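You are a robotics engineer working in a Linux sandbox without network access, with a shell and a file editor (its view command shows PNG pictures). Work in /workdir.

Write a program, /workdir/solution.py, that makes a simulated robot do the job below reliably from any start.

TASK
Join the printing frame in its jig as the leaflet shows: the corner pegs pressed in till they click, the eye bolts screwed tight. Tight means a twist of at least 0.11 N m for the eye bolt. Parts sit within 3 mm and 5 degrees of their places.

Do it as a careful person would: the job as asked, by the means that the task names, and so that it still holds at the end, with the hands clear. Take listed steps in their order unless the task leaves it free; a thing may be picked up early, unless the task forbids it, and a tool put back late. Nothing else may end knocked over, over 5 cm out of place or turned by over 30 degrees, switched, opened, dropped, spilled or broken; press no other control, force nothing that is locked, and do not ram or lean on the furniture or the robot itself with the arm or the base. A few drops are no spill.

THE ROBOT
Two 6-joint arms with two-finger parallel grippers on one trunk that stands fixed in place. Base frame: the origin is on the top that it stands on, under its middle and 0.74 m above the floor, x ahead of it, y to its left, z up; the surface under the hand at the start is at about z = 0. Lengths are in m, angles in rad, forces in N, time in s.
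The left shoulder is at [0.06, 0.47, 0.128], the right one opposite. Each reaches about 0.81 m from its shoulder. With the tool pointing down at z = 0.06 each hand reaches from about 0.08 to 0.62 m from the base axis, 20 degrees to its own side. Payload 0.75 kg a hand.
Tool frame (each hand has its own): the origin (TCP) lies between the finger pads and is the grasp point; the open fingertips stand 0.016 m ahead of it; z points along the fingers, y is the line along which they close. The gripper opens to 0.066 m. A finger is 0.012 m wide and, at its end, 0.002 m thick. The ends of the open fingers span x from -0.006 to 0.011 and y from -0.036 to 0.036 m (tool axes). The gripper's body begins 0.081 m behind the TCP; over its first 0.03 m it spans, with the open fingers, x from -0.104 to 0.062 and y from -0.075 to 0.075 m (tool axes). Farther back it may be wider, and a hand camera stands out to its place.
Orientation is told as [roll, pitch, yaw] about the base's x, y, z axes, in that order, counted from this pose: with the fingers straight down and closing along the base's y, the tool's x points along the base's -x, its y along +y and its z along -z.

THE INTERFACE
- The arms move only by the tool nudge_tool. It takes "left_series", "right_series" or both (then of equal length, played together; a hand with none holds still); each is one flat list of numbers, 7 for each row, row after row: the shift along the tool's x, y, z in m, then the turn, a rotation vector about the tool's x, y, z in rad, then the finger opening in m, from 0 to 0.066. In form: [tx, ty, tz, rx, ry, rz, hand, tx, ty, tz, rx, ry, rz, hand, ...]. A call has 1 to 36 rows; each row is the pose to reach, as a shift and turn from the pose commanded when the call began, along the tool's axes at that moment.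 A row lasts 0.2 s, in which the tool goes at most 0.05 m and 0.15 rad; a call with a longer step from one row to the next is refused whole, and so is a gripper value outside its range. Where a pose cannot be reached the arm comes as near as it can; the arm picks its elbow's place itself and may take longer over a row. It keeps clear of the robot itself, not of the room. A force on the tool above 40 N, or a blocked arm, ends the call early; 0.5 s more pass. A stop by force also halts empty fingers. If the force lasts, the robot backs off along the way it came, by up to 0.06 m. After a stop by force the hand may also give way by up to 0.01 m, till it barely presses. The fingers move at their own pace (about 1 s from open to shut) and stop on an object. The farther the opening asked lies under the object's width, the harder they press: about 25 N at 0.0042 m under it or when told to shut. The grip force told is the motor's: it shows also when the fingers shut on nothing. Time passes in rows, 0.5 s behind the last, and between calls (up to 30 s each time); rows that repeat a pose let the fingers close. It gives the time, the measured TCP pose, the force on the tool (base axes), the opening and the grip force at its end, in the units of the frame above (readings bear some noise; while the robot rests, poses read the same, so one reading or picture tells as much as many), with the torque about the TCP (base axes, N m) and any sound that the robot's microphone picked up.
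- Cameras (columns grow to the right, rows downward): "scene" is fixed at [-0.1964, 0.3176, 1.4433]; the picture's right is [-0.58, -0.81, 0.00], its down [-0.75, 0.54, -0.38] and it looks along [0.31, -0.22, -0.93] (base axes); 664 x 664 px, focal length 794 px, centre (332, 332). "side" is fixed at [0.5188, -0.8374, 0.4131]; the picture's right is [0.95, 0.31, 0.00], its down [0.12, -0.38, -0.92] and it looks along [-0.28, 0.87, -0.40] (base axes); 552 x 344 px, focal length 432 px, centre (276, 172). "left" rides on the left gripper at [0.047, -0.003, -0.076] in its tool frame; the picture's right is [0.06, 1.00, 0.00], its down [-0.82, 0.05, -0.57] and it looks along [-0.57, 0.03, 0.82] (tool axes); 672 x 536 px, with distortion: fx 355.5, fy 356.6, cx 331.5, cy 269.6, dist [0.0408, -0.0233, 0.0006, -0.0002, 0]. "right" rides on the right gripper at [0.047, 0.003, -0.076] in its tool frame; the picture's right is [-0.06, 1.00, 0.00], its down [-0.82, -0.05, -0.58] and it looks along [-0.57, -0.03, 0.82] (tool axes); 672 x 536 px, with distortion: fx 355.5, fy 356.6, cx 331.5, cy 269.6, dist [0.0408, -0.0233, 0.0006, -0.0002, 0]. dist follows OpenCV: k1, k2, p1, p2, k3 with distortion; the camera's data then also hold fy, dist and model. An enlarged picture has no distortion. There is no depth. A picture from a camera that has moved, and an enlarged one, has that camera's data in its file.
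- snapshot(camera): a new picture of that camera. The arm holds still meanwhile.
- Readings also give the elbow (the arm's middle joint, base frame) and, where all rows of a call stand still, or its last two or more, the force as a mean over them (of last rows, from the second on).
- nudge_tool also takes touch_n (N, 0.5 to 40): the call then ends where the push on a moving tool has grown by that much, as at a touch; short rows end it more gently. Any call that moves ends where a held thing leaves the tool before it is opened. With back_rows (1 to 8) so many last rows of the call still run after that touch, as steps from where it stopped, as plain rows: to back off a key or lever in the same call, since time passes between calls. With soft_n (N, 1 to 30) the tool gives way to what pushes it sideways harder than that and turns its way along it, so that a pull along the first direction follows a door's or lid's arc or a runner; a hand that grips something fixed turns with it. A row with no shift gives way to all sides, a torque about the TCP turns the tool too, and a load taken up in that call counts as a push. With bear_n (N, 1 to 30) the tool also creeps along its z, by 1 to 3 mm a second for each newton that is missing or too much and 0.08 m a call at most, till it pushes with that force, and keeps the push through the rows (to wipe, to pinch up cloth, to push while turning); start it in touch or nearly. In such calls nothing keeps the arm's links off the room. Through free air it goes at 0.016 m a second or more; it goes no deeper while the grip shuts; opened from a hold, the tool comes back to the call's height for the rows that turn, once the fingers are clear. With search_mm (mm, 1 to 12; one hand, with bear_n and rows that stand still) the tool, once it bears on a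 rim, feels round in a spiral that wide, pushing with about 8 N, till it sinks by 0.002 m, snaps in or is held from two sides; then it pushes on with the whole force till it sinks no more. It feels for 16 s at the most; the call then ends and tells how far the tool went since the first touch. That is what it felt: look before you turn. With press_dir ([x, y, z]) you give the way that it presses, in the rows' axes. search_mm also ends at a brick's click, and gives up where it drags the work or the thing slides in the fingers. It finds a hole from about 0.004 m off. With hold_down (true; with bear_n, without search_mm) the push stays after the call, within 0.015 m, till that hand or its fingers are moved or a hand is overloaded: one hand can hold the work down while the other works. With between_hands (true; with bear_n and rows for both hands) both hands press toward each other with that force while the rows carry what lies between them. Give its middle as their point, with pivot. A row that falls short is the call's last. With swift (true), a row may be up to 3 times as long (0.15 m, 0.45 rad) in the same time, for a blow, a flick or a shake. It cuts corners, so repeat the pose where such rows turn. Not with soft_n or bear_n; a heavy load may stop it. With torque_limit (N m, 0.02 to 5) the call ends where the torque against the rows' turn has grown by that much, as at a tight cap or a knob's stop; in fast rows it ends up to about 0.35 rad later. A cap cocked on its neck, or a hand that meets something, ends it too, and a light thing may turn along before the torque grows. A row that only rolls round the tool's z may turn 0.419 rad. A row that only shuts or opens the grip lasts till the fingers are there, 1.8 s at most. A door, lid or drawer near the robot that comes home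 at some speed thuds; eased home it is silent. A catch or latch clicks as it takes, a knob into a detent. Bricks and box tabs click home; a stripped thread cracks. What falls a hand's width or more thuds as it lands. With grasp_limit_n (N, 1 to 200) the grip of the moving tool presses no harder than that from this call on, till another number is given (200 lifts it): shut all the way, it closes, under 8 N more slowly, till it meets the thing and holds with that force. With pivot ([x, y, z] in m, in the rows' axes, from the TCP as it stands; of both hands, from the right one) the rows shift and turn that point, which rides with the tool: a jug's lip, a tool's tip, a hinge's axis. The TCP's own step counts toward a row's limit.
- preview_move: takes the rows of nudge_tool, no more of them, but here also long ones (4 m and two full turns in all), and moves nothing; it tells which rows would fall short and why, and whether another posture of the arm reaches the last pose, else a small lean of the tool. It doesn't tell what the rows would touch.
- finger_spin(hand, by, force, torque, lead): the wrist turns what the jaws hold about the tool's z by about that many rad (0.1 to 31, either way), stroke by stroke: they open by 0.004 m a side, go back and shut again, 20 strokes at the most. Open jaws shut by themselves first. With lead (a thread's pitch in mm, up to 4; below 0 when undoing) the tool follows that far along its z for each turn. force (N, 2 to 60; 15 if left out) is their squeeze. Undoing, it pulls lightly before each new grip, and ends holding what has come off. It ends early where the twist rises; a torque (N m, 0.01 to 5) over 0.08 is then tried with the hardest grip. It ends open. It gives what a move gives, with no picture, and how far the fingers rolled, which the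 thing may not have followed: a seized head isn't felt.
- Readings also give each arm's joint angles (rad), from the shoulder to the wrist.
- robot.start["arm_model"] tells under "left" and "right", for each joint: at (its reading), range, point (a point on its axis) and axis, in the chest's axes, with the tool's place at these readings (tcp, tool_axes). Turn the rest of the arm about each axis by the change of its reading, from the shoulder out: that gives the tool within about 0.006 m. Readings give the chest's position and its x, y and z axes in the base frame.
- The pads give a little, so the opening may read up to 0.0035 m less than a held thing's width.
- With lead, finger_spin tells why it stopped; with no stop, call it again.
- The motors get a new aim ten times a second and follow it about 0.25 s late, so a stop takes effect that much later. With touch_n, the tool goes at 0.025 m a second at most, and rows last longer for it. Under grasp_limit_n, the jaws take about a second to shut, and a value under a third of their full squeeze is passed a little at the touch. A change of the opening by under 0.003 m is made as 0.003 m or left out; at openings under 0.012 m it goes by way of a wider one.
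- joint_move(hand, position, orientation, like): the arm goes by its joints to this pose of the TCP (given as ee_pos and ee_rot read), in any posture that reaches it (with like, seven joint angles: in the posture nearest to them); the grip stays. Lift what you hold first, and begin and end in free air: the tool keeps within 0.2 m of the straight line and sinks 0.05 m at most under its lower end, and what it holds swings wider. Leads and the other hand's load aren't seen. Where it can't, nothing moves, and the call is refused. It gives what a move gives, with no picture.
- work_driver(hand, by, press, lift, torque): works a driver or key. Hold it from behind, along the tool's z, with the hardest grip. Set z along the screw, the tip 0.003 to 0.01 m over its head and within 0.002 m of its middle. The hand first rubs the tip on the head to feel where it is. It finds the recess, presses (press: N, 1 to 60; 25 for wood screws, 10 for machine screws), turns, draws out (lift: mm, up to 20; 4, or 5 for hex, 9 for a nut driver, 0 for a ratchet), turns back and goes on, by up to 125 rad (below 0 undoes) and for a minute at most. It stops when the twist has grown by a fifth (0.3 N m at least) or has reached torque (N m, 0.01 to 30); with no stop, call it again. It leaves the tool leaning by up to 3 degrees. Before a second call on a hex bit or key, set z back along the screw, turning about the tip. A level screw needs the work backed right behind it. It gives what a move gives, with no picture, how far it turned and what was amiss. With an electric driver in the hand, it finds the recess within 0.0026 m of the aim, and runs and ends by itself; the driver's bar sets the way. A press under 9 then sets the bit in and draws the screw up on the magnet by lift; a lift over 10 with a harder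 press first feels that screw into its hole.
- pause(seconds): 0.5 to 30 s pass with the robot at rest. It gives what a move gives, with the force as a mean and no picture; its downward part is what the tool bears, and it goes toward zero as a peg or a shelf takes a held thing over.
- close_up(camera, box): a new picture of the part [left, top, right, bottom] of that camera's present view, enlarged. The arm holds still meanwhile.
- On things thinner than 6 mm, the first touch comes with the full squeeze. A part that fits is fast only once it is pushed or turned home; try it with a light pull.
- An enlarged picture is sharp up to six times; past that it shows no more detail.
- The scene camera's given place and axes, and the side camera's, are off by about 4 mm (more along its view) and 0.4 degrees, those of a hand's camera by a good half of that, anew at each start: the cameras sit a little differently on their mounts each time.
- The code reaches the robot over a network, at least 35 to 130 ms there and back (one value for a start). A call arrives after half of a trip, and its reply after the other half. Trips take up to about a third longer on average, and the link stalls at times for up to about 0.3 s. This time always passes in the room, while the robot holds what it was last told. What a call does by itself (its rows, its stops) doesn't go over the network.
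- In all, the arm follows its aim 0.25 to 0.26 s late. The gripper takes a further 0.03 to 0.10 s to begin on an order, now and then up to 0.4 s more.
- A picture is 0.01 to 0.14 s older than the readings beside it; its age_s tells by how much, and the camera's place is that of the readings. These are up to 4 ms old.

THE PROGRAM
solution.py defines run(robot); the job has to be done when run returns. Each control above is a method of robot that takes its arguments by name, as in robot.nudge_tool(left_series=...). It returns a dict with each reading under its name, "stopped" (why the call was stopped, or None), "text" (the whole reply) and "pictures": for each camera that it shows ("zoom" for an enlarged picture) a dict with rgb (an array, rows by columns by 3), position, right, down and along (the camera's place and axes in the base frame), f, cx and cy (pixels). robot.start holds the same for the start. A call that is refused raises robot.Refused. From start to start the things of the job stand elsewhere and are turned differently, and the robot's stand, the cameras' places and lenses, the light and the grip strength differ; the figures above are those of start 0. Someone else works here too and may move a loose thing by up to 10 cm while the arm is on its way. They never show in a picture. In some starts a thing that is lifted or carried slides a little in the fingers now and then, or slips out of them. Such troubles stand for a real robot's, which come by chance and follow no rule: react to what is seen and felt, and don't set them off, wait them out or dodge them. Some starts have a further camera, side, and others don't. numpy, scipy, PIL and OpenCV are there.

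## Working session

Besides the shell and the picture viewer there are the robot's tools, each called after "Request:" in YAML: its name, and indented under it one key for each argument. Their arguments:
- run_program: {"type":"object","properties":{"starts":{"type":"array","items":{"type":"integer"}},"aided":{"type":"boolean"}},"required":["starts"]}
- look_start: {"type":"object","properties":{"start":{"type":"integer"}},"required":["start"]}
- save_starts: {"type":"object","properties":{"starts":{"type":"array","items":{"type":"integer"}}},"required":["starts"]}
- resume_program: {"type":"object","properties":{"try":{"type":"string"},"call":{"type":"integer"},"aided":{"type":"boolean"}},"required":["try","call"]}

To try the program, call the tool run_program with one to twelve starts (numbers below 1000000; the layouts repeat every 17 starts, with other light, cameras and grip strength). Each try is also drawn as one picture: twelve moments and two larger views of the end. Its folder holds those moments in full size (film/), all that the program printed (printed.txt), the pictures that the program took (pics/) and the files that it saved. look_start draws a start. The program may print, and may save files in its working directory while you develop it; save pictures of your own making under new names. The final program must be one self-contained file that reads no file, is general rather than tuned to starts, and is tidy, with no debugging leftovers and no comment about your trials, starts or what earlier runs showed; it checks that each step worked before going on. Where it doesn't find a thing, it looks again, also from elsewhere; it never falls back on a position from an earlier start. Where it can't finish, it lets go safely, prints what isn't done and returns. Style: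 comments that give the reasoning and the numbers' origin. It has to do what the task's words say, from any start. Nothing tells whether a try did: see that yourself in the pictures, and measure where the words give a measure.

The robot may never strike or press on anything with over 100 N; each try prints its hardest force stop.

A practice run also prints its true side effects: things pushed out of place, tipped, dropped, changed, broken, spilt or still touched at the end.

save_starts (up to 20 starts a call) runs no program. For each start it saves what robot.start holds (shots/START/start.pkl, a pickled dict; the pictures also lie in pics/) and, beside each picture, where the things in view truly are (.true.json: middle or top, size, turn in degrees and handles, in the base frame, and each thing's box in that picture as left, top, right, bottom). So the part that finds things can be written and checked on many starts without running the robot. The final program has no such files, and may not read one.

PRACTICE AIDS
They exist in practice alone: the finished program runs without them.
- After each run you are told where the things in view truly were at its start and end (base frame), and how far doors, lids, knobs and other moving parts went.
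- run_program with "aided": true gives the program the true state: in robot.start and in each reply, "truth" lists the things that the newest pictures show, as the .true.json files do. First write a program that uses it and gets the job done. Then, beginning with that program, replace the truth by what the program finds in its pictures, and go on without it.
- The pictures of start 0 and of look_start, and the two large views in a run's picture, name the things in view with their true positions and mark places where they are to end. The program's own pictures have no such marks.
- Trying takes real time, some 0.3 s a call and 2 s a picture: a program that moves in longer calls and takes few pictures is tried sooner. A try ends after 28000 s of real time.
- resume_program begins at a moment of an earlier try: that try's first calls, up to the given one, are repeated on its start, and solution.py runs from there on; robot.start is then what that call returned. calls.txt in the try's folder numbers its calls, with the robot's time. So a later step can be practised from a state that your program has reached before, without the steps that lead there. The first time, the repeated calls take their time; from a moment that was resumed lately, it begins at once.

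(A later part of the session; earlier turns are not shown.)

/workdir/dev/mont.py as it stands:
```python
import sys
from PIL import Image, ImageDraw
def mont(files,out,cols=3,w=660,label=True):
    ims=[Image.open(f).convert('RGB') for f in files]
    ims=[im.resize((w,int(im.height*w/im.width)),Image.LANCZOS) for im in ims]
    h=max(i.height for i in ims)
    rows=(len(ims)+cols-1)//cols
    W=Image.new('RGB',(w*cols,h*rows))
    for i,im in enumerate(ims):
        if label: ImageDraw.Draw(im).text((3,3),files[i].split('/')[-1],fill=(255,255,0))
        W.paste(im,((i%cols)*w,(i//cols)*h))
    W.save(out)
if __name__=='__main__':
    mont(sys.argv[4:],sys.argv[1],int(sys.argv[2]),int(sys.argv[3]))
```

```bash
cd /workdir; cat runs/003*/printed.txt; ls runs/003*/pics | wc -l; ls runs/003*/pics | tail
```

```text
/workdir/runs/003_start4 ['.link', 'solution.py', 'printed.txt', 'pics'] 2
0.8s 1.5 [0.2976, -0.1244, 0.1436] [-0.024, 0.014, 0.002] [0.97, 0.248, 0.0, 1.529, -0.002, 1.395, 0.967] [-1.5, -1.7, -1.1] None <class 'dict'> []
clock: 1.5
left_ee_pos: [0.3957, 0.4708, 0.245]
left_ee_rot: [0.0, 0.015, 0.0]
left_force: [1.3, 0.0, 0.6]
left_wrist_torque: [-0.02, 0.05, 0.0]
left_width: 0.066
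left_gripper_force: 0.0
left_joint angles: [-0.002, -0.068, 0.0, 1.593, 0.0, 1.632, -0.003]
left_elbow: [0.099, 0.4701, 0.4309]
right_ee_pos: [0.2976, -0.1244, 0.1436]
right_ee_rot: [-0.024, 0.014, 0.002]
right_force: [-1.5, -1.7, -1.1]
right_wrist_torque: [-0.03, 0.03, 0.01]
right_width: 0.066
right_gripper_force: 0.0
right_joint angles: [0.97, 0.248, 0.0, 1.529, -0.002, 1.395, 0.967]
right_elbow: [0.1339, -0.3619, 0.4041]
chest position: [0.0, 0.0001, 0.1279]
chest axes: [[1.0, 0.0, 0.0], [0.0, 1.0, 0.0], [0.0, 0.0, 1.0]]
0.6s 2.7 [0.3, -0.1212, 0.1078] [-0.01, 0.005, 0.0] [0.969, 0.281, 0.0, 1.602, -0.002, 1.271, 0.969] [0.5, 0.5, 1.1] None <class 'dict'> []
clock: 2.7
left_ee_pos: [0.3957, 0.4707, 0.2449]
left_ee_rot: [0.0, 0.015, 0.0]
left_force: [1.4, -0.5, 1.2]
left_wrist_torque: [0.01, 0.07, -0.02]
left_width: 0.066
left_gripper_force: 0.1
left_joint angles: [-0.002, -0.068, 0.0, 1.593, 0.0, 1.632, -0.003]
left_elbow: [0.099, 0.4701, 0.4309]
right_ee_pos: [0.3, -0.1212, 0.1078]
right_ee_rot: [-0.01, 0.005, 0.0]
right_force: [0.5, 0.5, 1.1]
right_wrist_torque: [-0.04, 0.03, 0.01]
right_width: 0.066
right_gripper_force: 0.0
right_joint angles: [0.969, 0.281, 0.0, 1.602, -0.002, 1.271, 0.969]
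right_elbow: [0.1391, -0.354, 0.4001]
right joints allow a turn about the tool's z of: [2.094, -4.014]
chest position: [0.0, 0.0001, 0.1279]
chest axes: [[1.0, 0.0, 0.0], [0.0, 1.0, 0.0], [0.0, 0.0, 1.0]]
0.7s 4.3 [0.2996, -0.1216, 0.1071] [-0.012, 0.005, 0.0] [0.969, 0.281, 0.0, 1.606, -0.002, 1.269, 0.969] [0.7, -0.1, 1.6] None <class 'dict'> []
clock: 4.3
left_ee_pos: [0.3957, 0.4707, 0.2448]
left_ee_rot: [0.0, 0.015, 0.0]
left_force: [2.2, 0.8, 0.7]
left_mean force: [0.88, 0.0, 0.96]
left_wrist_torque: [-0.02, 0.06, -0.02]
left_width: 0.066
left_gripper_force: 0.1
left_joint angles: [-0.002, -0.068, 0.0, 1.593, 0.0, 1.63, -0.003]
left_elbow: [0.099, 0.4701, 0.4309]
right_ee_pos: [0.2996, -0.1216, 0.1071]
right_ee_rot: [-0.012, 0.005, 0.0]
right_force: [0.7, -0.1, 1.6]
right_mean force: [0.3, 0.42, 1.13]
right_wrist_torque: [-0.08, 0.03, 0.0]
right_width: 0.066
right_gripper_force: 0.0
right_joint angles: [0.969, 0.281, 0.0, 1.606, -0.002, 1.269, 0.969]
right_elbow: [0.1391, -0.354, 0.4001]
chest position: [0.0, 0.0001, 0.1279]
chest axes: [[1.0, 0.0, 0.0], [0.0, 1.0, 0.0], [0.0, 0.0, 1.0]]
0.4s 5.2 [0.2986, -0.1223, 0.1051] [-0.014, 0.007, 0.0] [0.97, 0.281, 0.0, 1.611, -0.002, 1.265, 0.97] [0.5, 1.6, 1.2] None <class 'dict'> []
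0.6s 6.1 [0.2981, -0.1226, 0.1035] [-0.014, 0.007, -0.002] [0.97, 0.281, 0.0, 1.618, -0.002, 1.26, 0.972] [2.3, 1.0, 0.6] None <class 'dict'> []
0.4s 7.0 [0.2977, -0.1224, 0.1034] [-0.015, 0.007, -0.002] [0.972, 0.281, 0.0, 1.618, -0.002, 1.26, 0.972] [1.2, 0.9, 0.6] None <class 'dict'> []
0.4s 7.8 [0.2962, -0.1221, 0.103] [-0.015, 0.009, -0.002] [0.976, 0.281, 0.0, 1.62, -0.002, 1.258, 0.976] [0.3, 2.1, 0.7] None <class 'dict'> []
0.4s 8.7 [0.2961, -0.1222, 0.1029] [-0.015, 0.009, -0.002] [0.976, 0.281, 0.0, 1.621, -0.002, 1.258, 0.976] [1.2, 1.5, 0.4] None <class 'dict'> []
0.4s 9.5 [0.2957, -0.122, 0.1029] [-0.015, 0.009, -0.002] [0.976, 0.281, 0.0, 1.621, -0.002, 1.258, 0.977] [0.1, 1.3, -0.8] None <class 'dict'> []
0.5s 10.3 [0.2957, -0.122, 0.1029] [-0.015, 0.009, -0.002] [0.976, 0.281, 0.0, 1.621, -0.002, 1.258, 0.977] [-0.8, -0.4, 0.2] None <class 'dict'> []
0.7s 11.2 [0.2957, -0.1219, 0.1029] [-0.015, 0.009, 0.0] [0.976, 0.281, 0.0, 1.621, -0.002, 1.258, 0.976] [0.1, -0.4, 0.5] None <class 'dict'> []
0.4s 12.1 [0.2964, -0.1224, 0.1029] [-0.015, 0.009, 0.0] [0.974, 0.281, 0.0, 1.62, -0.002, 1.258, 0.974] [-1.1, -0.5, -1.1] None <class 'dict'> []
0.4s 13.0 [0.297, -0.1228, 0.1027] [-0.018, 0.011, 0.0] [0.972, 0.281, 0.0, 1.62, -0.002, 1.26, 0.972] [-0.3, -1.7, -1.1] None <class 'dict'> []
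0.4s 13.8 [0.2971, -0.1227, 0.1029] [-0.018, 0.009, 0.0] [0.972, 0.281, 0.0, 1.62, -0.002, 1.262, 0.972] [-1.9, -2.4, -1.1] None <class 'dict'> []
0.4s 14.6 [0.2972, -0.1226, 0.103] [-0.018, 0.009, 0.0] [0.972, 0.281, 0.0, 1.618, -0.002, 1.262, 0.972] [-0.7, -1.9, -1.0] None <class 'dict'> []
0.4s 15.5 [0.2979, -0.1216, 0.1036] [-0.016, 0.009, 0.0] [0.972, 0.284, 0.0, 1.613, -0.002, 1.262, 0.972] [-2.0, -1.5, -0.5] None <class 'dict'> []
0.7s 16.3 [0.2986, -0.1205, 0.1039] [-0.016, 0.009, -0.002] [0.972, 0.288, 0.0, 1.606, -0.002, 1.265, 0.972] [-1.7, -1.5, -0.5] None <class 'dict'> []
0.4s 17.1 [0.2986, -0.1204, 0.104] [-0.016, 0.009, -0.002] [0.972, 0.288, 0.0, 1.606, -0.002, 1.265, 0.972] [-2.0, -2.0, -0.3] None <class 'dict'> []
0.4s 18.0 [0.2987, -0.1203, 0.1041] [-0.014, 0.009, -0.002] [0.972, 0.288, 0.0, 1.606, -0.002, 1.265, 0.972] [-1.8, -2.2, -1.0] None <class 'dict'> []
0.4s 18.8 [0.2987, -0.1201, 0.1041] [-0.014, 0.009, 0.0] [0.972, 0.288, 0.0, 1.604, -0.002, 1.265, 0.972] [-1.1, -1.1, 0.0] None <class 'dict'> []
0.4s 19.7 [0.2987, -0.1201, 0.1041] [-0.014, 0.009, 0.0] [0.972, 0.288, 0.0, 1.604, -0.002, 1.265, 0.972] [-0.3, -0.9, -0.7] None <class 'dict'> []
0.4s 20.6 [0.2987, -0.1201, 0.1041] [-0.014, 0.009, -0.002] [0.972, 0.288, 0.0, 1.604, -0.002, 1.265, 0.972] [0.5, -0.4, 0.6] None <class 'dict'> []
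0.7s 21.4 [0.2987, -0.1202, 0.1039] [-0.014, 0.009, 0.0] [0.972, 0.288, 0.0, 1.606, -0.002, 1.265, 0.972] [0.8, 2.4, 0.7] None <class 'dict'> []
2.8s 22.3 [0.2986, -0.1205, 0.103] [-0.014, 0.009, 0.0] [0.972, 0.288, 0.0, 1.609, -0.002, 1.262, 0.972] [0.8, 1.9, 1.3] None <class 'dict'> []
0.4s 23.1 [0.2983, -0.1207, 0.1022] [-0.014, 0.007, 0.0] [0.972, 0.288, 0.0, 1.611, 0.0, 1.258, 0.972] [1.2, 1.1, 0.6] None <class 'dict'> []
0.4s 24.0 [0.2981, -0.1208, 0.1013] [-0.014, 0.007, 0.0] [0.972, 0.288, 0.0, 1.614, 0.0, 1.255, 0.972] [1.0, 1.1, 0.7] None <class 'dict'> []
0.5s 25.0 [0.2982, -0.1207, 0.1012] [-0.012, 0.007, 0.0] [0.972, 0.288, 0.0, 1.614, 0.0, 1.255, 0.972] [0.0, 0.6, 1.2] None <class 'dict'> []
0.4s 25.9 [0.2986, -0.1208, 0.1003] [-0.01, 0.005, 0.0] [0.972, 0.288, 0.0, 1.618, 0.0, 1.248, 0.972] [0.8, 0.9, 0.2] None <class 'dict'> []
0.6s 26.7 [0.2987, -0.1208, 0.1002] [-0.01, 0.005, 0.0] [0.972, 0.288, 0.0, 1.618, 0.0, 1.248, 0.972] [-0.4, -1.2, -1.0] None <class 'dict'> []
0.4s 27.5 [0.2984, -0.1212, 0.1001] [-0.014, 0.007, 0.0] [0.972, 0.288, 0.0, 1.618, 0.0, 1.25, 0.972] [0.2, -0.6, -1.0] None <class 'dict'> []
0.4s 28.4 [0.2979, -0.1213, 0.0999] [-0.016, 0.009, 0.0] [0.972, 0.288, 0.0, 1.618, 0.0, 1.253, 0.972] [-0.5, -0.5, 0.2] None <class 'dict'> []
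0.4s 29.2 [0.2976, -0.1217, 0.1] [-0.018, 0.01, 0.0] [0.972, 0.288, 0.0, 1.618, 0.0, 1.255, 0.972] [-0.3, -0.3, -1.6] None <class 'dict'> []
0.4s 30.1 [0.2973, -0.1224, 0.1004] [-0.019, 0.012, 0.0] [0.972, 0.288, 0.0, 1.618, 0.0, 1.258, 0.972] [-0.9, -0.6, -0.7] None <class 'dict'> []
{'stopped': None, 'text': 'every row is in reach', 'every row is in reach': '', 'truth': [{'name': 'pale long bar', 'centre': [0.187, 0.095, 0.012], 'size': [0.24, 0.03, 0.024], 'yaw': -172.0, 'tilt': 0, 'foot_top_z': [0.0, 0.024]}, {'name': 'dark long bar', 'centre': [0.52, 0.189, 0.012], 'size': [0.24, 0.03, 0.024], 'yaw': -6.0, 'tilt': 0, 'foot_top_z': [0.0, 0.024]}, {'name': 'short bar', 'centre': [0.173, -0.294, 0.012], 'size': [0.03, 0.18, 0.024], 'yaw': -142.0, 'tilt': 0, 'foot_top_z': [0.0, 0.024]}, {'name': 'short bar', 'centre': [0.449, -0.357, 0.012], 'size': [0.03, 0.18, 0.024], 'yaw': 1.0, 'tilt': 0, 'foot_top_z': [0.0, 0.024]}, {'name': 'corner peg', 'centre': [0.392, -0.327, 0.008], 'size': [0.018, 0.018, 0.034], 'yaw': 67.0, 'tilt': 79, 'foot_top_z': [-0.005, 0.021]}, {'name': 'corner peg', 'centre': [0.218, -0.477, 0.008], 'size': [0.018, 0.018, 0.034], 'yaw': 169.0, 'tilt': 79, 'foot_top_z': [-0.005, 0.021]}, {'name': 'corner peg', 'centre': [0.27, -0.571, 0.008], 'size': [0.018, 0.018, 0.034], 'yaw': -106.0, 'tilt': 79, 'foot_top_z': [-0.005, 0.021]}, {'name': 'corner peg', 'centre': [0.311, -0.323, 0.008], 'size': [0.018, 0.018, 0.034], 'yaw': -45.0, 'tilt': 79, 'foot_top_z': [-0.004, 0.02]}, {'name': 'eye bolt', 'centre': [0.433, 0.277, 0.007], 'size': [0.032, 0.016, 0.048], 'yaw': -131.0, 'tilt': 100, 'foot_top_z': [-0.005, 0.019]}, {'name': 'eye bolt', 'centre': [0.428, 0.061, 0.011], 'size': [0.032, 0.016, 0.048], 'yaw': 0.0, 'tilt': 73, 'foot_top_z': [-0.004, 0.025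]}, {'name': 'eye bolt holder', 'centre': [0.335, 0.27, 0.012], 'size': [0.04, 0.12, 0.024], 'yaw': -90.0, 'tilt': 0, 'foot_top_z': [0.0, 0.024]}, {'name': 'frame leaflet', 'centre': [0.611, -0.183, 0.133], 'size': [0.42, 0.193, 0.265], 'yaw': -90.0, 'tilt': 0, 'foot_top_z': [0.0, 0.265]}, {'name': 'peg holder', 'centre': [0.331, -0.504, 0.015], 'size': [0.04, 0.2, 0.03], 'yaw': -92.0, 'tilt': 0, 'foot_top_z': [0.0, 0.03]}], 'pictures': {}}
0.8064165115356445 taken ['stopped', 'text', 'taken', 'truth', 'pictures']
0.5s 31.6 [0.2974, -0.1223, 0.1006] [-0.019, 0.012, 0.0] [0.972, 0.288, 0.0, 1.618, 0.0, 1.26, 0.97] [-0.9, -1.1, -0.7] None <class 'dict'> []
0.5s 33.0 [0.2975, -0.1222, 0.1008] [-0.019, 0.012, 0.002] [0.972, 0.288, 0.0, 1.616, 0.0, 1.26, 0.97] [-0.5, -1.4, -1.9] None <class 'dict'> []
16
000_side.json
000_side.png
040_right.json
040_right.png
043_right.json
043_right.png
045_right.json
045_right.png
046_side.json
046_side.png
```

```bash
cd /workdir; python3 dev/mont.py /tmp/a.png 2 672 runs/003*/pics/04*.png; free -g; which gcc g++ cc; python3 -V; pip list 2>/dev/null | head -40
```

```text
               total        used        free      shared  buff/cache   available
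Mem:               3           0           3           0           0           3
Swap:              0           0           0
Python 3.13.15which: no gcc in (/usr/local/sbin:/usr/local/bin:/usr/sbin:/usr/bin:/sbin:/bin)
which: no g++ in (/usr/local/sbin:/usr/local/bin:/usr/sbin:/usr/bin:/sbin:/bin)
which: no cc in (/usr/local/sbin:/usr/local/bin:/usr/sbin:/usr/bin:/sbin:/bin)
```

View /tmp/a.png

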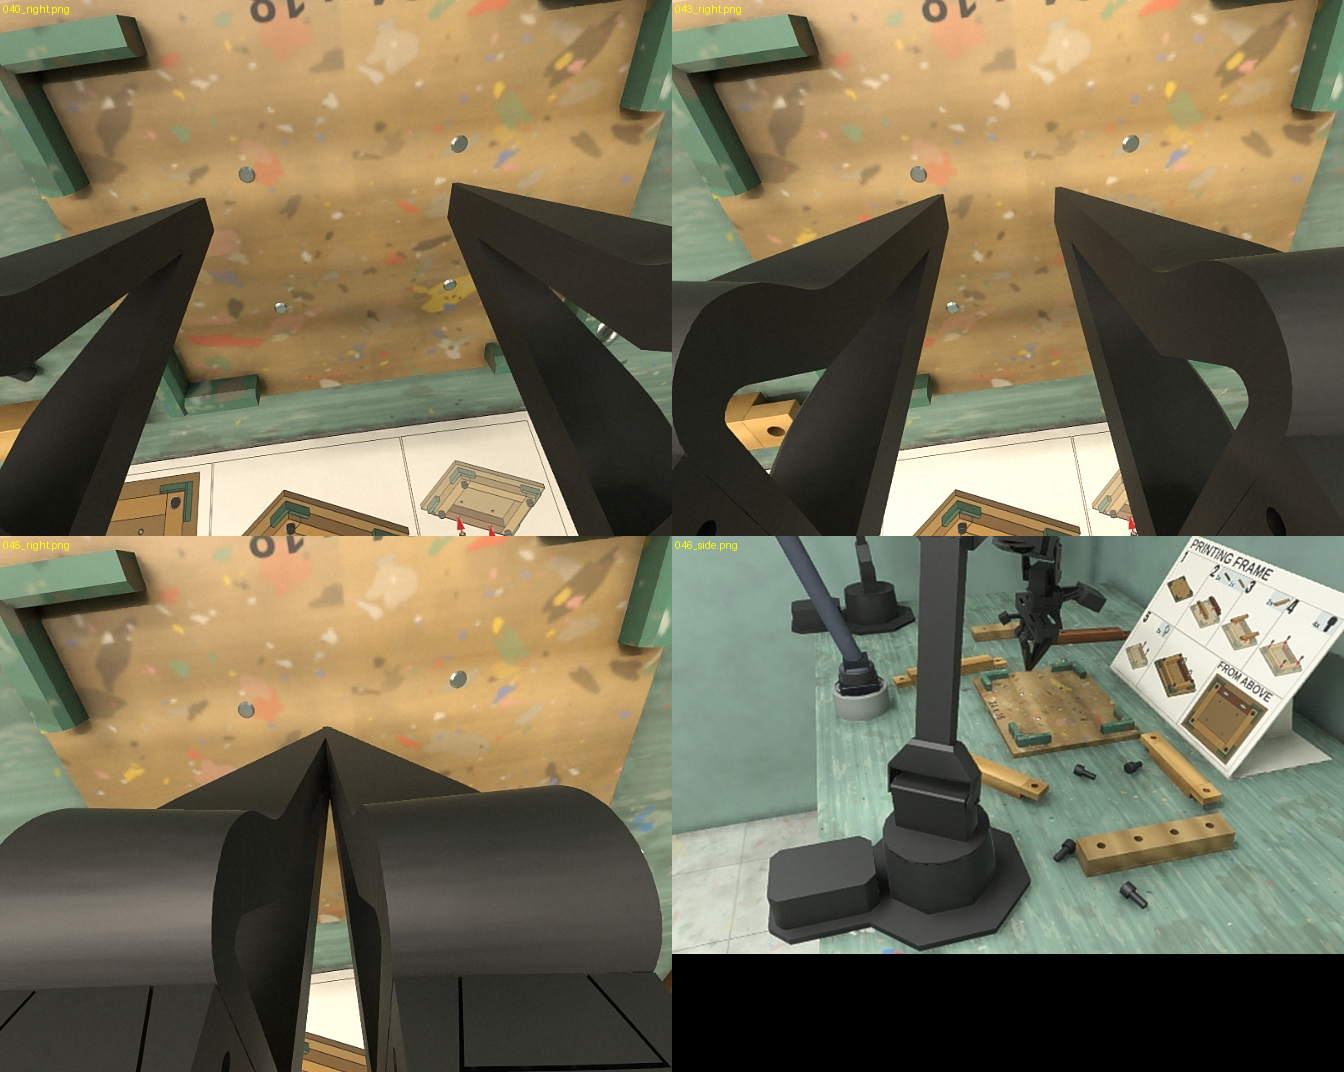

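```bash
cd /workdir
cat > dev/kin0.py <<'E'
import numpy as np
from scipy.spatial.transform import Rotation as Rot
def rx(a): return Rot.from_rotvec([a,0,0]).as_matrix()
def ry(a): return Rot.from_rotvec([0,a,0]).as_matrix()
def rz(a): return Rot.from_rotvec([0,0,a]).as_matrix()
def pose(R=np.eye(3),p=(0,0,0)):
    T=np.eye(4);T[:3,:3]=R;T[:3,3]=p;return T
inv=np.linalg.inv
DOWN=np.diag([-1.,1,-1])
LO=np.array([-3.054,-1.815,0.035,-3.054,-1.832,-3.054]);HI=np.array([3.054,1.2217,3.106,3.054,2.199,3.054])
SH={'left':np.array([.06,.47,.128]),'right':np.array([.06,-.47,.128])}
SG={'left':np.array([-1,1,1,-1,1,-1]),'right':np.ones(6)}
def frames(h,a):
    R0=rz(a[0]);R1=R0@ry(a[1]);e=SH[h]+R1@[.06,0,.3];R2=R1@ry(a[2]-np.pi/2);w=e+R2@[.3,0,0]
    R3=R2@rx(a[3]);R4=R3@ry(a[4]);R5=R4@rx(a[5])@ry(np.pi/2)
    return pose(R5,w+R5[:,2]*.1997),np.array([SH[h],SH[h],e,w,w,w]),np.array([R0[:,2],R0[:,1],R0[:,1],R2[:,0],R3[:,1],R4[:,0]])
def fk(h,a): return frames(h,a)[0]
def ik(h,T,flip=False):
    w=T[:3,3]-T[:3,2]*.1997-SH[h];a0=np.arctan2(w[1],w[0]);r=np.hypot(w[0],w[1]);d=np.linalg.norm(w);L=np.hypot(.06,.3)
    if d>L+.3-1e-3: return None
    up=np.arctan2(r,w[2])-np.arccos((L*L+d*d-.09)/(2*L*d));a1=up-np.arctan2(.06,.3)
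    a2=np.arctan2(r-L*np.sin(up),w[2]-L*np.cos(up))-a1
    M=(rz(a0)@ry(a1+a2-np.pi/2)).T@T[:3,:3]@ry(-np.pi/2)
    s=-1 if flip else 1
    return np.array([a0,a1,a2,np.arctan2(s*M[1,0],-s*M[2,0]),s*np.arccos(np.clip(M[0,0],-1,1)),np.arctan2(s*M[0,1],s*M[0,2])])
def readT(r,h): return pose(Rot.from_euler('xyz',r[h+'_ee_rot']).as_matrix()@DOWN,r[h+'_ee_pos'])
def reada(r,h): return np.array(r[h+'_joint angles'])[[0,1,3,4,5,6]]*SG[h]
class Arm:
    def __init__(s,robot,h):
        s.robot=robot;s.h=h;s.r=robot.start;s.cmd=readT(s.r,h);s.w=.066
    def jm(s,a):
        T=fk(s.h,a);q=a*SG[s.h]
        s.r=s.robot.joint_move(hand=s.h,position=T[:3,3].tolist(),orientation=Rot.from_matrix(T[:3,:3]@DOWN).as_euler('xyz').tolist(),like=np.insert(q,2,0).tolist());s.cmd=T
        return s.r
    def rows(s,Ts,**kw):
        for i in range(0,len(Ts),36):
            ser=[]
            for T in Ts[i:i+36]:
                D=inv(s.cmd)@T;ser+=[*D[:3,3],*Rot.from_matrix(D[:3,:3]).as_rotvec(),s.w]
            s.r=s.robot.nudge_tool(**{s.h+'_series':[float(x) for x in ser]},**kw);s.cmd=T
        return s.r
    def goj(s,a,step=.04,rs=.12):
        a0=ik(s.h,s.cmd);n=1
        while True:
            Ts=[s.cmd]+[fk(s.h,a0+(a-a0)*(i+1)/n) for i in range(n)]
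            Ds=[inv(A)@B for A,B in zip(Ts,Ts[1:])]
            if all(np.linalg.norm(D[:3,3])<step and Rot.from_matrix(D[:3,:3]).magnitude()<rs for D in Ds):break
            n+=1
        Ts=Ts[1:]
        for i in range(0,n,20): s.rows(Ts[i:i+20])
        return s.r
    @property
    def T(s): return readT(s.r,s.h)
E
cat > solution.py <<'E'
import sys; sys.path.insert(0,'/workdir/dev')
from kin0 import *
import pickle
def run(robot):
    A={h:Arm(robot,h) for h in SH}
    for h,a in A.items():
        T=a.cmd.copy();T[2,3]=0.27
        a.goj(ik(h,T))
        a.jm(np.array([1.9 if h=='left' else -1.9,0.0,1.45,0,1.6,0]))
    pics=[robot.snapshot(camera='scene')['pictures']['scene']]
    H,W=pics[0]['rgb'].shape[:2]
    n=3;s=W/n+8
    for j in range(n):
        for i in range(n):
            x=(W-s)*i/(n-1);y=(H-s)*j/(n-1)
            pics.append(robot.close_up(camera='scene',box=[x,y,x+s,y+s])['pictures']['zoom'])
    fing={}
    for h,a in A.items():
        a.jm(ik(h,pose(DOWN,[.27,.2 if h=='left' else -.2,.16])))
        fing[h]=[]
        for w in (.066,.03,.012):
            a.w=w;r=a.rows([a.cmd]*3)
            fing[h].append((r,robot.snapshot(camera=h)['pictures'][h]))
    pickle.dump((pics,fing),open('survey.pkl','wb'))
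E
python3 -c "
import sys; sys.path.insert(0,'dev')
from kin0 import *
import pickle,json,glob
for s in range(17):
    d=pickle.load(open(f'shots/{s}/start.pkl','rb'))
    if s<2:
      for h in SH: print(np.round(ik(h,readT(d,h))-reada(d,h),4), np.round(fk(h,reada(d,h))-readT(d,h),4)[:3,3])
    c=d['pictures']['scene'];out=[]
    seen={}
    for f in sorted(glob.glob(f'shots/{s}/pics/*.true.json')):
        for t in json.load(open(f))['things']: seen[(t['name'],tuple(t['centre']))]=t
    for t in seen.values():
        v=np.array(t['centre'])-c['position'];u=np.array([v@c['right'],v@c['down']])/(v@c['along'])*c['f']
        if abs(u).max()>285 and t['name']!='lid': out.append((t['name'],u.round()))
    print(s,out)
"
```

```text
[-0.     -0.0011  0.0001  0.0018  0.0001  0.0011] [-0.0002 -0.0003 -0.0004]
[-0.0003 -0.0007  0.0011  0.0003  0.0001  0.0016] [ 0.0001  0.0003 -0.    ]
0 []
[-0.0008 -0.0019  0.0021  0.001  -0.0008 -0.0005] [ 0.0004 -0.0001 -0.0004]
[-0.0003 -0.002   0.0031 -0.0005 -0.0016  0.0006] [0.0003 0.0004 0.0001]
1 []
2 []
3 []
4 []
5 []
6 []
7 []
8 []
9 []
10 []
11 []
12 []
13 []
14 []
15 []
16 []
```

Request:
run_program:
  starts: [0]
  aided: true

```text
start 0: the program ran to its end; ended at 26 s after 28 calls; force stops 1, the hardest at 104 N; side effects: none; picture: runs/004_start0/film.png
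truly, at the start (base frame, m): pale long bar middle [0.223, 0.27, 0.012], turned 6.0 degrees; dark long bar middle [0.315, 0.394, 0.012], turned 0.0 degrees; short bar middle [0.297, -0.387, 0.012], turned -95.0 degrees; short bar middle [0.297, -0.127, 0.012], turned 55.0 degrees; corner peg middle [0.407, -0.278, 0.008], turned -36.0 degrees; corner peg middle [0.414, -0.03, 0.008], turned 23.0 degrees; corner peg middle [0.13, -0.183, 0.008], turned -117.0 degrees; corner peg middle [0.302, -0.218, 0.008], turned 6.0 degrees; eye bolt middle [0.325, 0.518, 0.007], turned -46.0 degrees; eye bolt middle [0.268, 0.337, 0.007], turned -46.0 degrees; peg holder middle [0.285, -0.27, 0.015], turned -90.0 degrees; frame leaflet middle [0.574, 0.197, 0.133], turned -84.0 degrees; eye bolt holder middle [0.251, 0.482, 0.012], turned -68.0 degrees
truly, at the end (base frame, m): pale long bar middle [0.223, 0.27, 0.012], turned 6.0 degrees; dark long bar middle [0.315, 0.394, 0.012], turned 0.0 degrees; short bar middle [0.297, -0.387, 0.012], turned -95.0 degrees; short bar middle [0.297, -0.127, 0.012], turned 55.0 degrees; corner peg middle [0.407, -0.278, 0.008], turned -36.0 degrees; corner peg middle [0.414, -0.03, 0.008], turned 23.0 degrees; corner peg middle [0.13, -0.183, 0.008], turned -117.0 degrees; corner peg middle [0.302, -0.218, 0.008], turned 6.0 degrees; eye bolt middle [0.325, 0.518, 0.007], turned -46.0 degrees; eye bolt middle [0.268, 0.337, 0.007], turned -46.0 degrees; peg holder middle [0.285, -0.27, 0.015], turned -90.0 degrees; frame leaflet middle [0.574, 0.197, 0.133], turned -84.0 degrees; eye bolt holder middle [0.251, 0.482, 0.012], turned -68.0 degrees
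```

View /workdir/runs/004_start0/film.png

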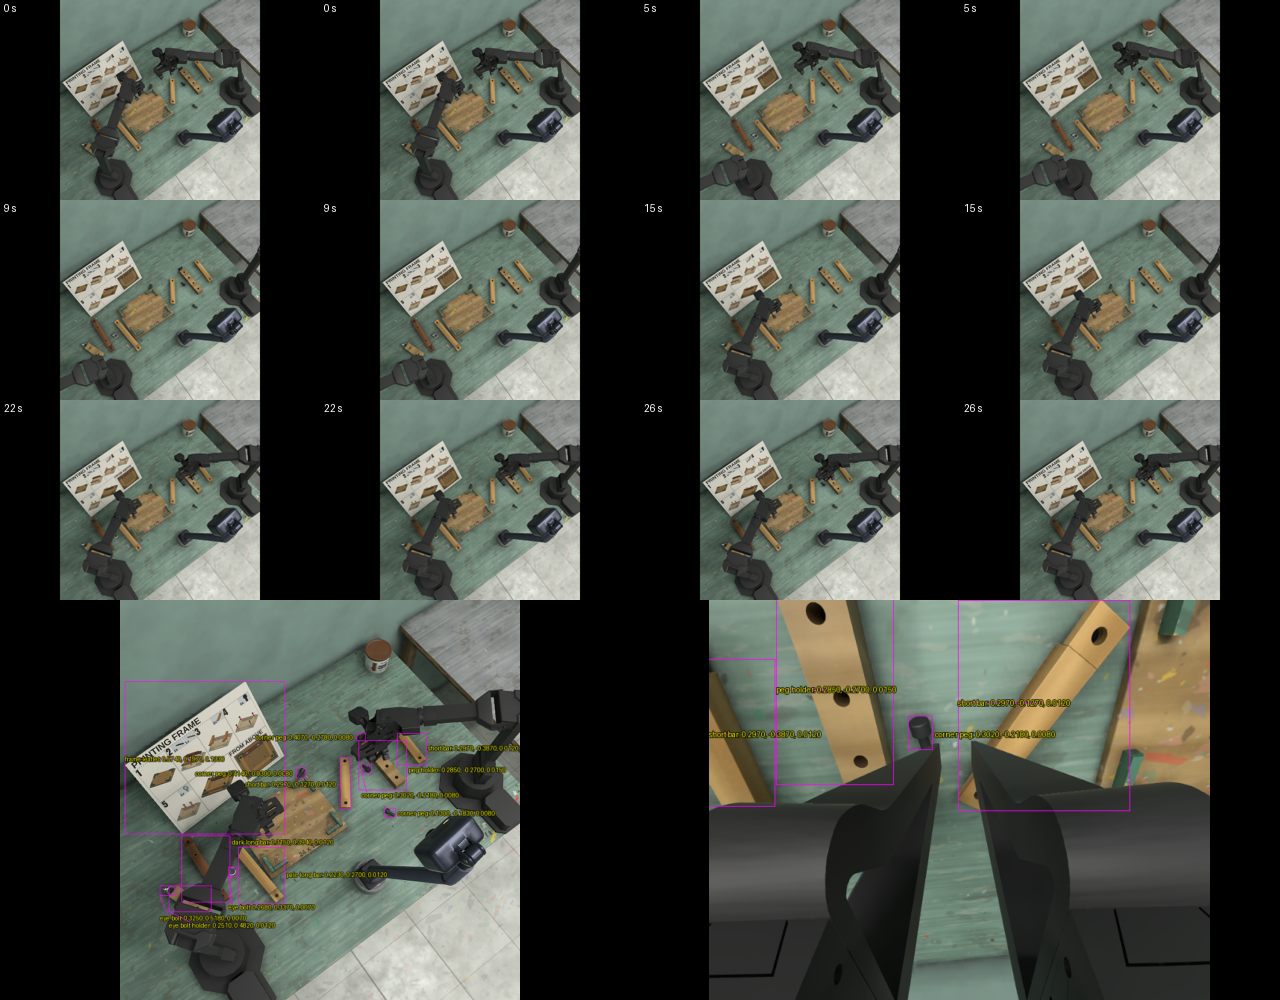

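```bash
cd /workdir; cat runs/004_start0/calls.txt | grep -v close_up
```

```text
1 1.0 s nudge_tool
2 4.3 s joint_move
3 5.3 s nudge_tool
4 9.2 s joint_move
5 9.3 s snapshot
15 13.3 s joint_move
16 14.5 s nudge_tool
17 14.6 s snapshot
18 16.2 s nudge_tool
19 16.2 s snapshot
20 17.6 s nudge_tool
21 17.7 s snapshot
22 21.6 s joint_move
23 22.8 s nudge_tool
24 22.8 s snapshot
25 24.4 s nudge_tool
26 24.4 s snapshot
27 25.8 s nudge_tool
28 25.9 s snapshot
```

```bash
cd /workdir; python3 dev/mont.py /tmp/a.png 4 480 shots/{1,2,3,5,6,7,8,9,10,11,12,13,14,15,16}/pics/000_side.png
cat > /tmp/e.py <<'E'
import re
s=open('/workdir/dev/kin0.py').read()
s=s.replace("tolist());s.cmd=T\n","tolist());s.cmd=T\n        if s.r['stopped']: print('STOP',s.h,s.r['stopped'],s.r[s.h+'_ee_pos'],s.r[s.h+'_force'])\n")
s=s.replace("**kw);s.cmd=T\n","**kw);s.cmd=T\n            if s.r['stopped']: print('STOP',s.h,s.r['stopped'],s.r[s.h+'_ee_pos'],s.r[s.h+'_force'])\n")
open('/workdir/dev/kin0.py','w').write(s)
E
python3 /tmp/e.py
python3 -c "
import pickle,numpy as np
def ray(s,u,v):
    c=pickle.load(open(f'shots/{s}/start.pkl','rb'))['pictures']['scene']
    d=c['along']+c['right']*(u-332)/c['f']+c['down']*(v-332)/c['f'];return c['position'],d/np.linalg.norm(d)
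def tri(L):
    A=0;b=0
    for s,u,v in L:
        p,d=ray(s,u,v);M=np.eye(3)-np.outer(d,d);A=A+M;b=b+M@p
    return np.linalg.solve(A,b)
print('bench corner',tri([(0,464,45),(6,531,6),(8,1870-1328,60),(14,1451-1328,20)]))
import sys; sys.path.insert(0,'dev')
from kin0 import *
print(fk('right',np.array([-1.9,0,1.45,0,1.6,0])))
"
```

```text
bench corner [ 0.74000474 -0.74759862 -0.00132296]
[[ 0.32193444  0.94630009 -0.02956956 -0.06158254]
 [ 0.9423335  -0.32328957 -0.086553   -0.82588396]
 [-0.09146464  0.         -0.99580832  0.26528791]
 [ 0.          0.          0.          1.        ]]
```

View /tmp/a.png

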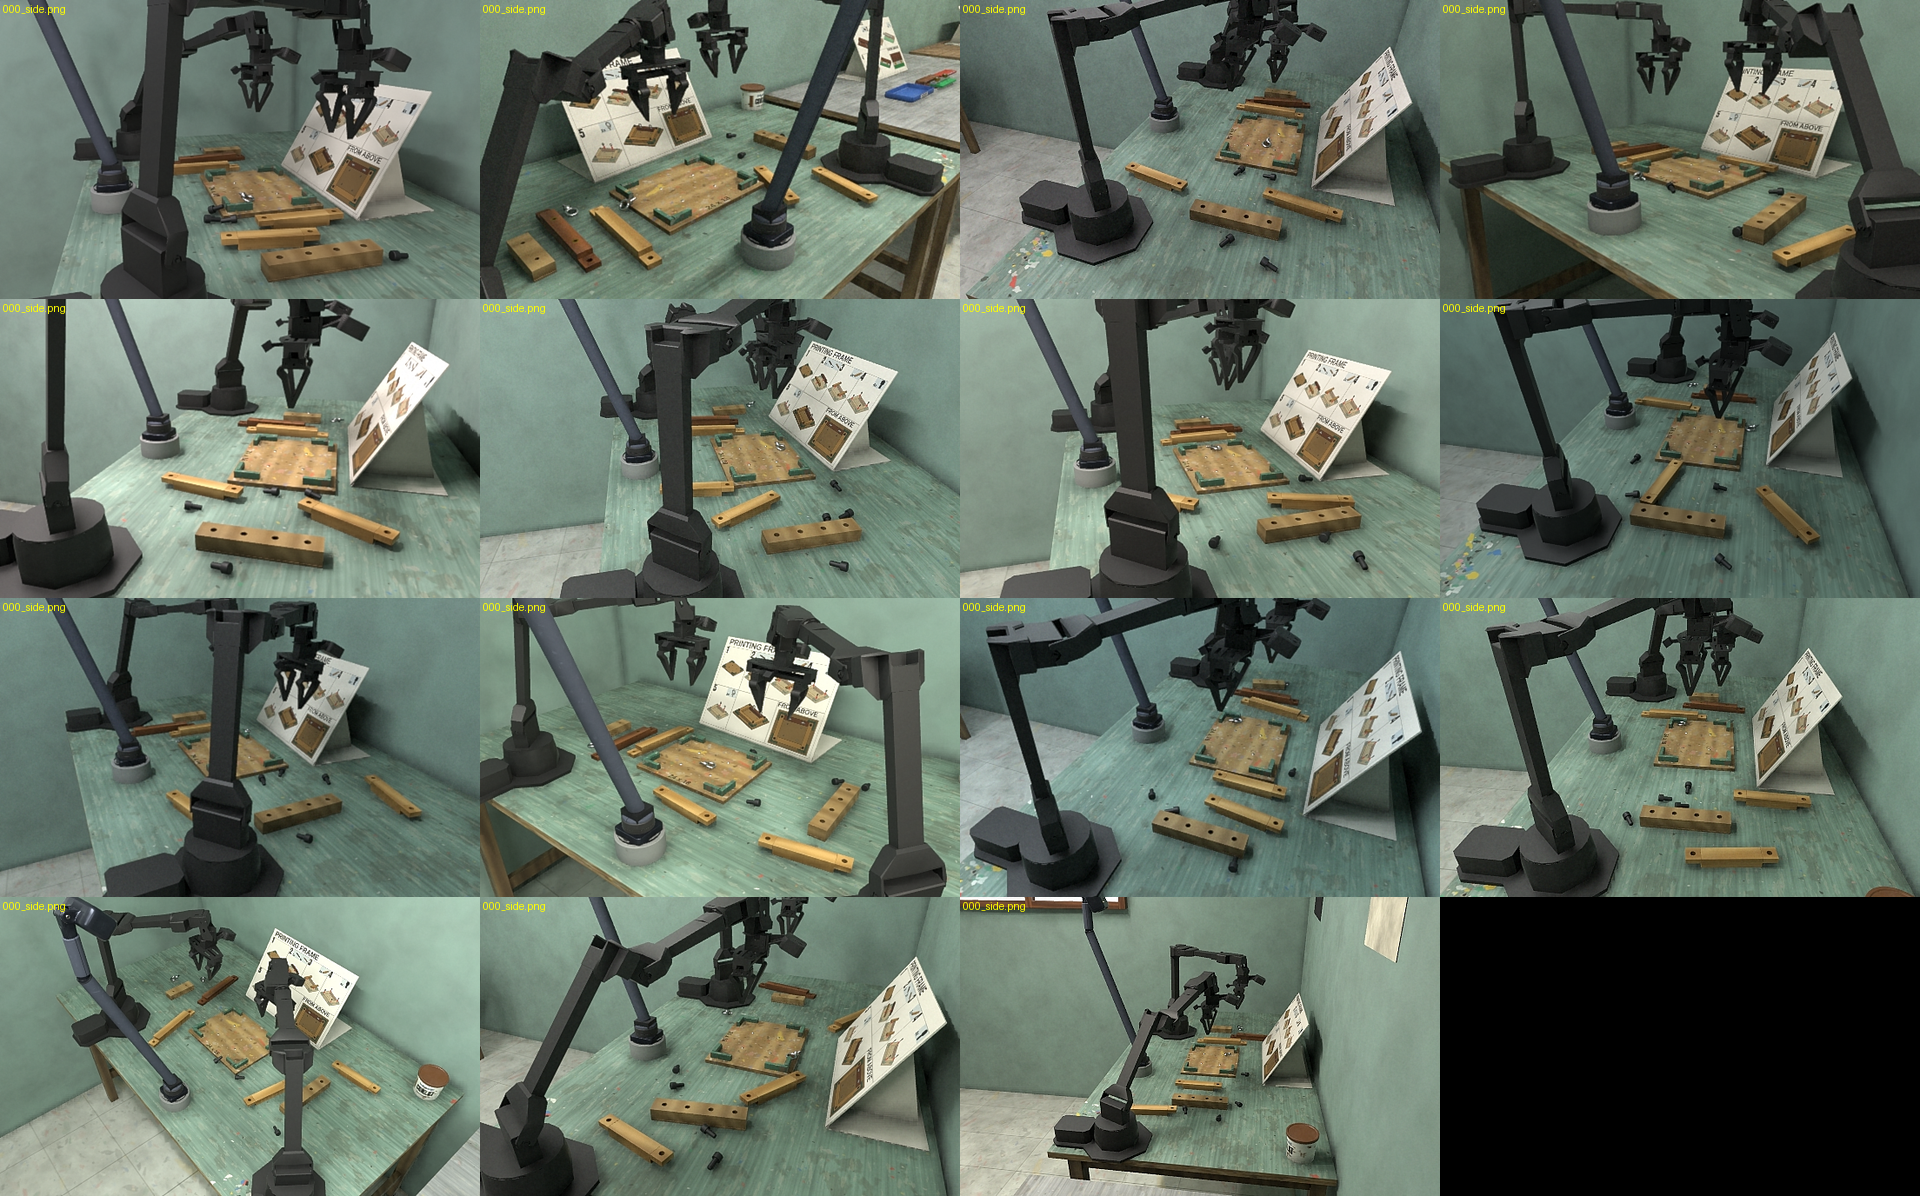

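```bash
cd /workdir; python3 -c "
import pickle,numpy as np
def ray(s,u,v,cam='side'):
    c=pickle.load(open(f'shots/{s}/start.pkl','rb'))['pictures'][cam]
    d=c['along']+c['right']*(u-c['cx'])/c['f']+c['down']*(v-c['cy'])/c['f'];return c['position'],d/np.linalg.norm(d)
k=552/480
for s,u,v in [(11,640-480,682-598),(11,490-480,715-598),(16,1240-960,1012-897),(14,192,925-897),(14,57,997-897),(3,1300-960,66),(12,1270-960,652-598)]:
    p,d=ray(s,u*k,v*k);print(s,(p-d*p[2]/d[2]).round(3))
# mast lies in y=0
for s,u,v in [(14,85,970-897),(14,68,915-897),(14,110,930-897),(14,170,1082-897),(3,1125-960,0),(16,1087-960,925-897)]:
    p,d=ray(s,u*k,v*k);print('mast',s,(p-d*p[1]/d[1]).round(3))
for s,u,v in [(0,560,460),(0,500,400),(0,420,455)]:
    p,d=ray(s,u,v,'scene');print('mast',s,(p-d*p[1]/d[1]).round(3))
"
sed -i 's/a.jm(np.array(\[1.9 if h==.left. else -1.9,0.0,1.45,0,1.6,0\]))/a.goj(np.array([1.9 if h=="left" else -1.9,-0.45,1.9,0,1.7,0]))/' solution.py; sed -i "s/a.jm(ik(h,pose(DOWN,\[.27,.2 if h=='left' else -.2,.16\])))/a.goj(np.array([0,-0.45,1.9,0,1.7,0]));a.goj(ik(h,pose(DOWN,[.27,.2 if h=='left' else -.2,.16])))/" solution.py; cat solution.py | grep goj;  python3 -c "
import sys; sys.path.insert(0,'dev')
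from kin0 import *
print(fk('left',np.array([1.57,-0.45,1.9,0,1.7,0])))"
```

```text
11 [0.751 0.773 0.   ]
11 [0.182 0.931 0.   ]
16 [0.364 0.823 0.   ]
14 [0.71  0.921 0.   ]
14 [-0.084  0.787  0.   ]
3 [0.378 0.767 0.   ]
12 [0.197 0.843 0.   ]
mast 14 [-0.153  0.     0.588]
mast 14 [-0.152  0.     0.714]
mast 14 [-0.078  0.     0.655]
mast 14 [-0.008  0.     0.104]
mast 3 [-0.1    0.     0.387]
mast 16 [-0.174  0.     0.587]
mast 0 [-0.18   0.     0.592]
mast 0 [-0.086  0.     0.568]
mast 0 [-0.019  0.     0.074]
        a.goj(ik(h,T))
        a.goj(np.array([1.9 if h=="left" else -1.9,-0.45,1.9,0,1.7,0]))
        a.goj(np.array([0,-0.45,1.9,0,1.7,0]));a.goj(ik(h,pose(DOWN,[.27,.2 if h=='left' else -.2,.16])))
[[-7.96298567e-04 -9.99999683e-01 -6.69491564e-06  6.01749308e-02]
 [-9.99964341e-01  7.96326711e-04 -8.40724470e-03  6.89672066e-01]
 [ 8.40724737e-03  0.00000000e+00 -9.99964658e-01  2.60689951e-01]
 [ 0.00000000e+00  0.00000000e+00  0.00000000e+00  1.00000000e+00]]
```

```bash
cd /workdir; cat > /tmp/o.py <<'E'
import pickle,numpy as np,cv2
out=[]
for s,cam in [(14,'scene'),(15,'scene'),(14,'side'),(11,'side')]:
    c=pickle.load(open(f'shots/{s}/start.pkl','rb'))['pictures'][cam]
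    X,Y=np.meshgrid(np.arange(.9,-.3,-.0025),np.arange(1.1,-.9,-.0025),indexing='ij')
    v=np.stack([X,Y,0*X],-1)-c['position'];z=v@c['along']
    im=cv2.remap(c['rgb'],(v@c['right']/z*c['f']+c['cx']).astype('f4'),(v@c['down']/z*c['f']+c['cy']).astype('f4'),1)
    for y in np.arange(-.8,1.1,.1): cv2.putText(im,'|%.1f'%y,(int((1.1-y)/.0025),240),0,.35,(255,255,0))
    for x in np.arange(-.2,.9,.1): cv2.putText(im,'_%.1f'%x,(200,int((.9-x)/.0025)),0,.35,(255,255,0))
    out.append(im)
cv2.imwrite('/tmp/a.png',np.vstack([np.hstack(out[:2]),np.hstack(out[2:])])[...,::-1])
E
python3 /tmp/o.py
```

```text
(no output)
```

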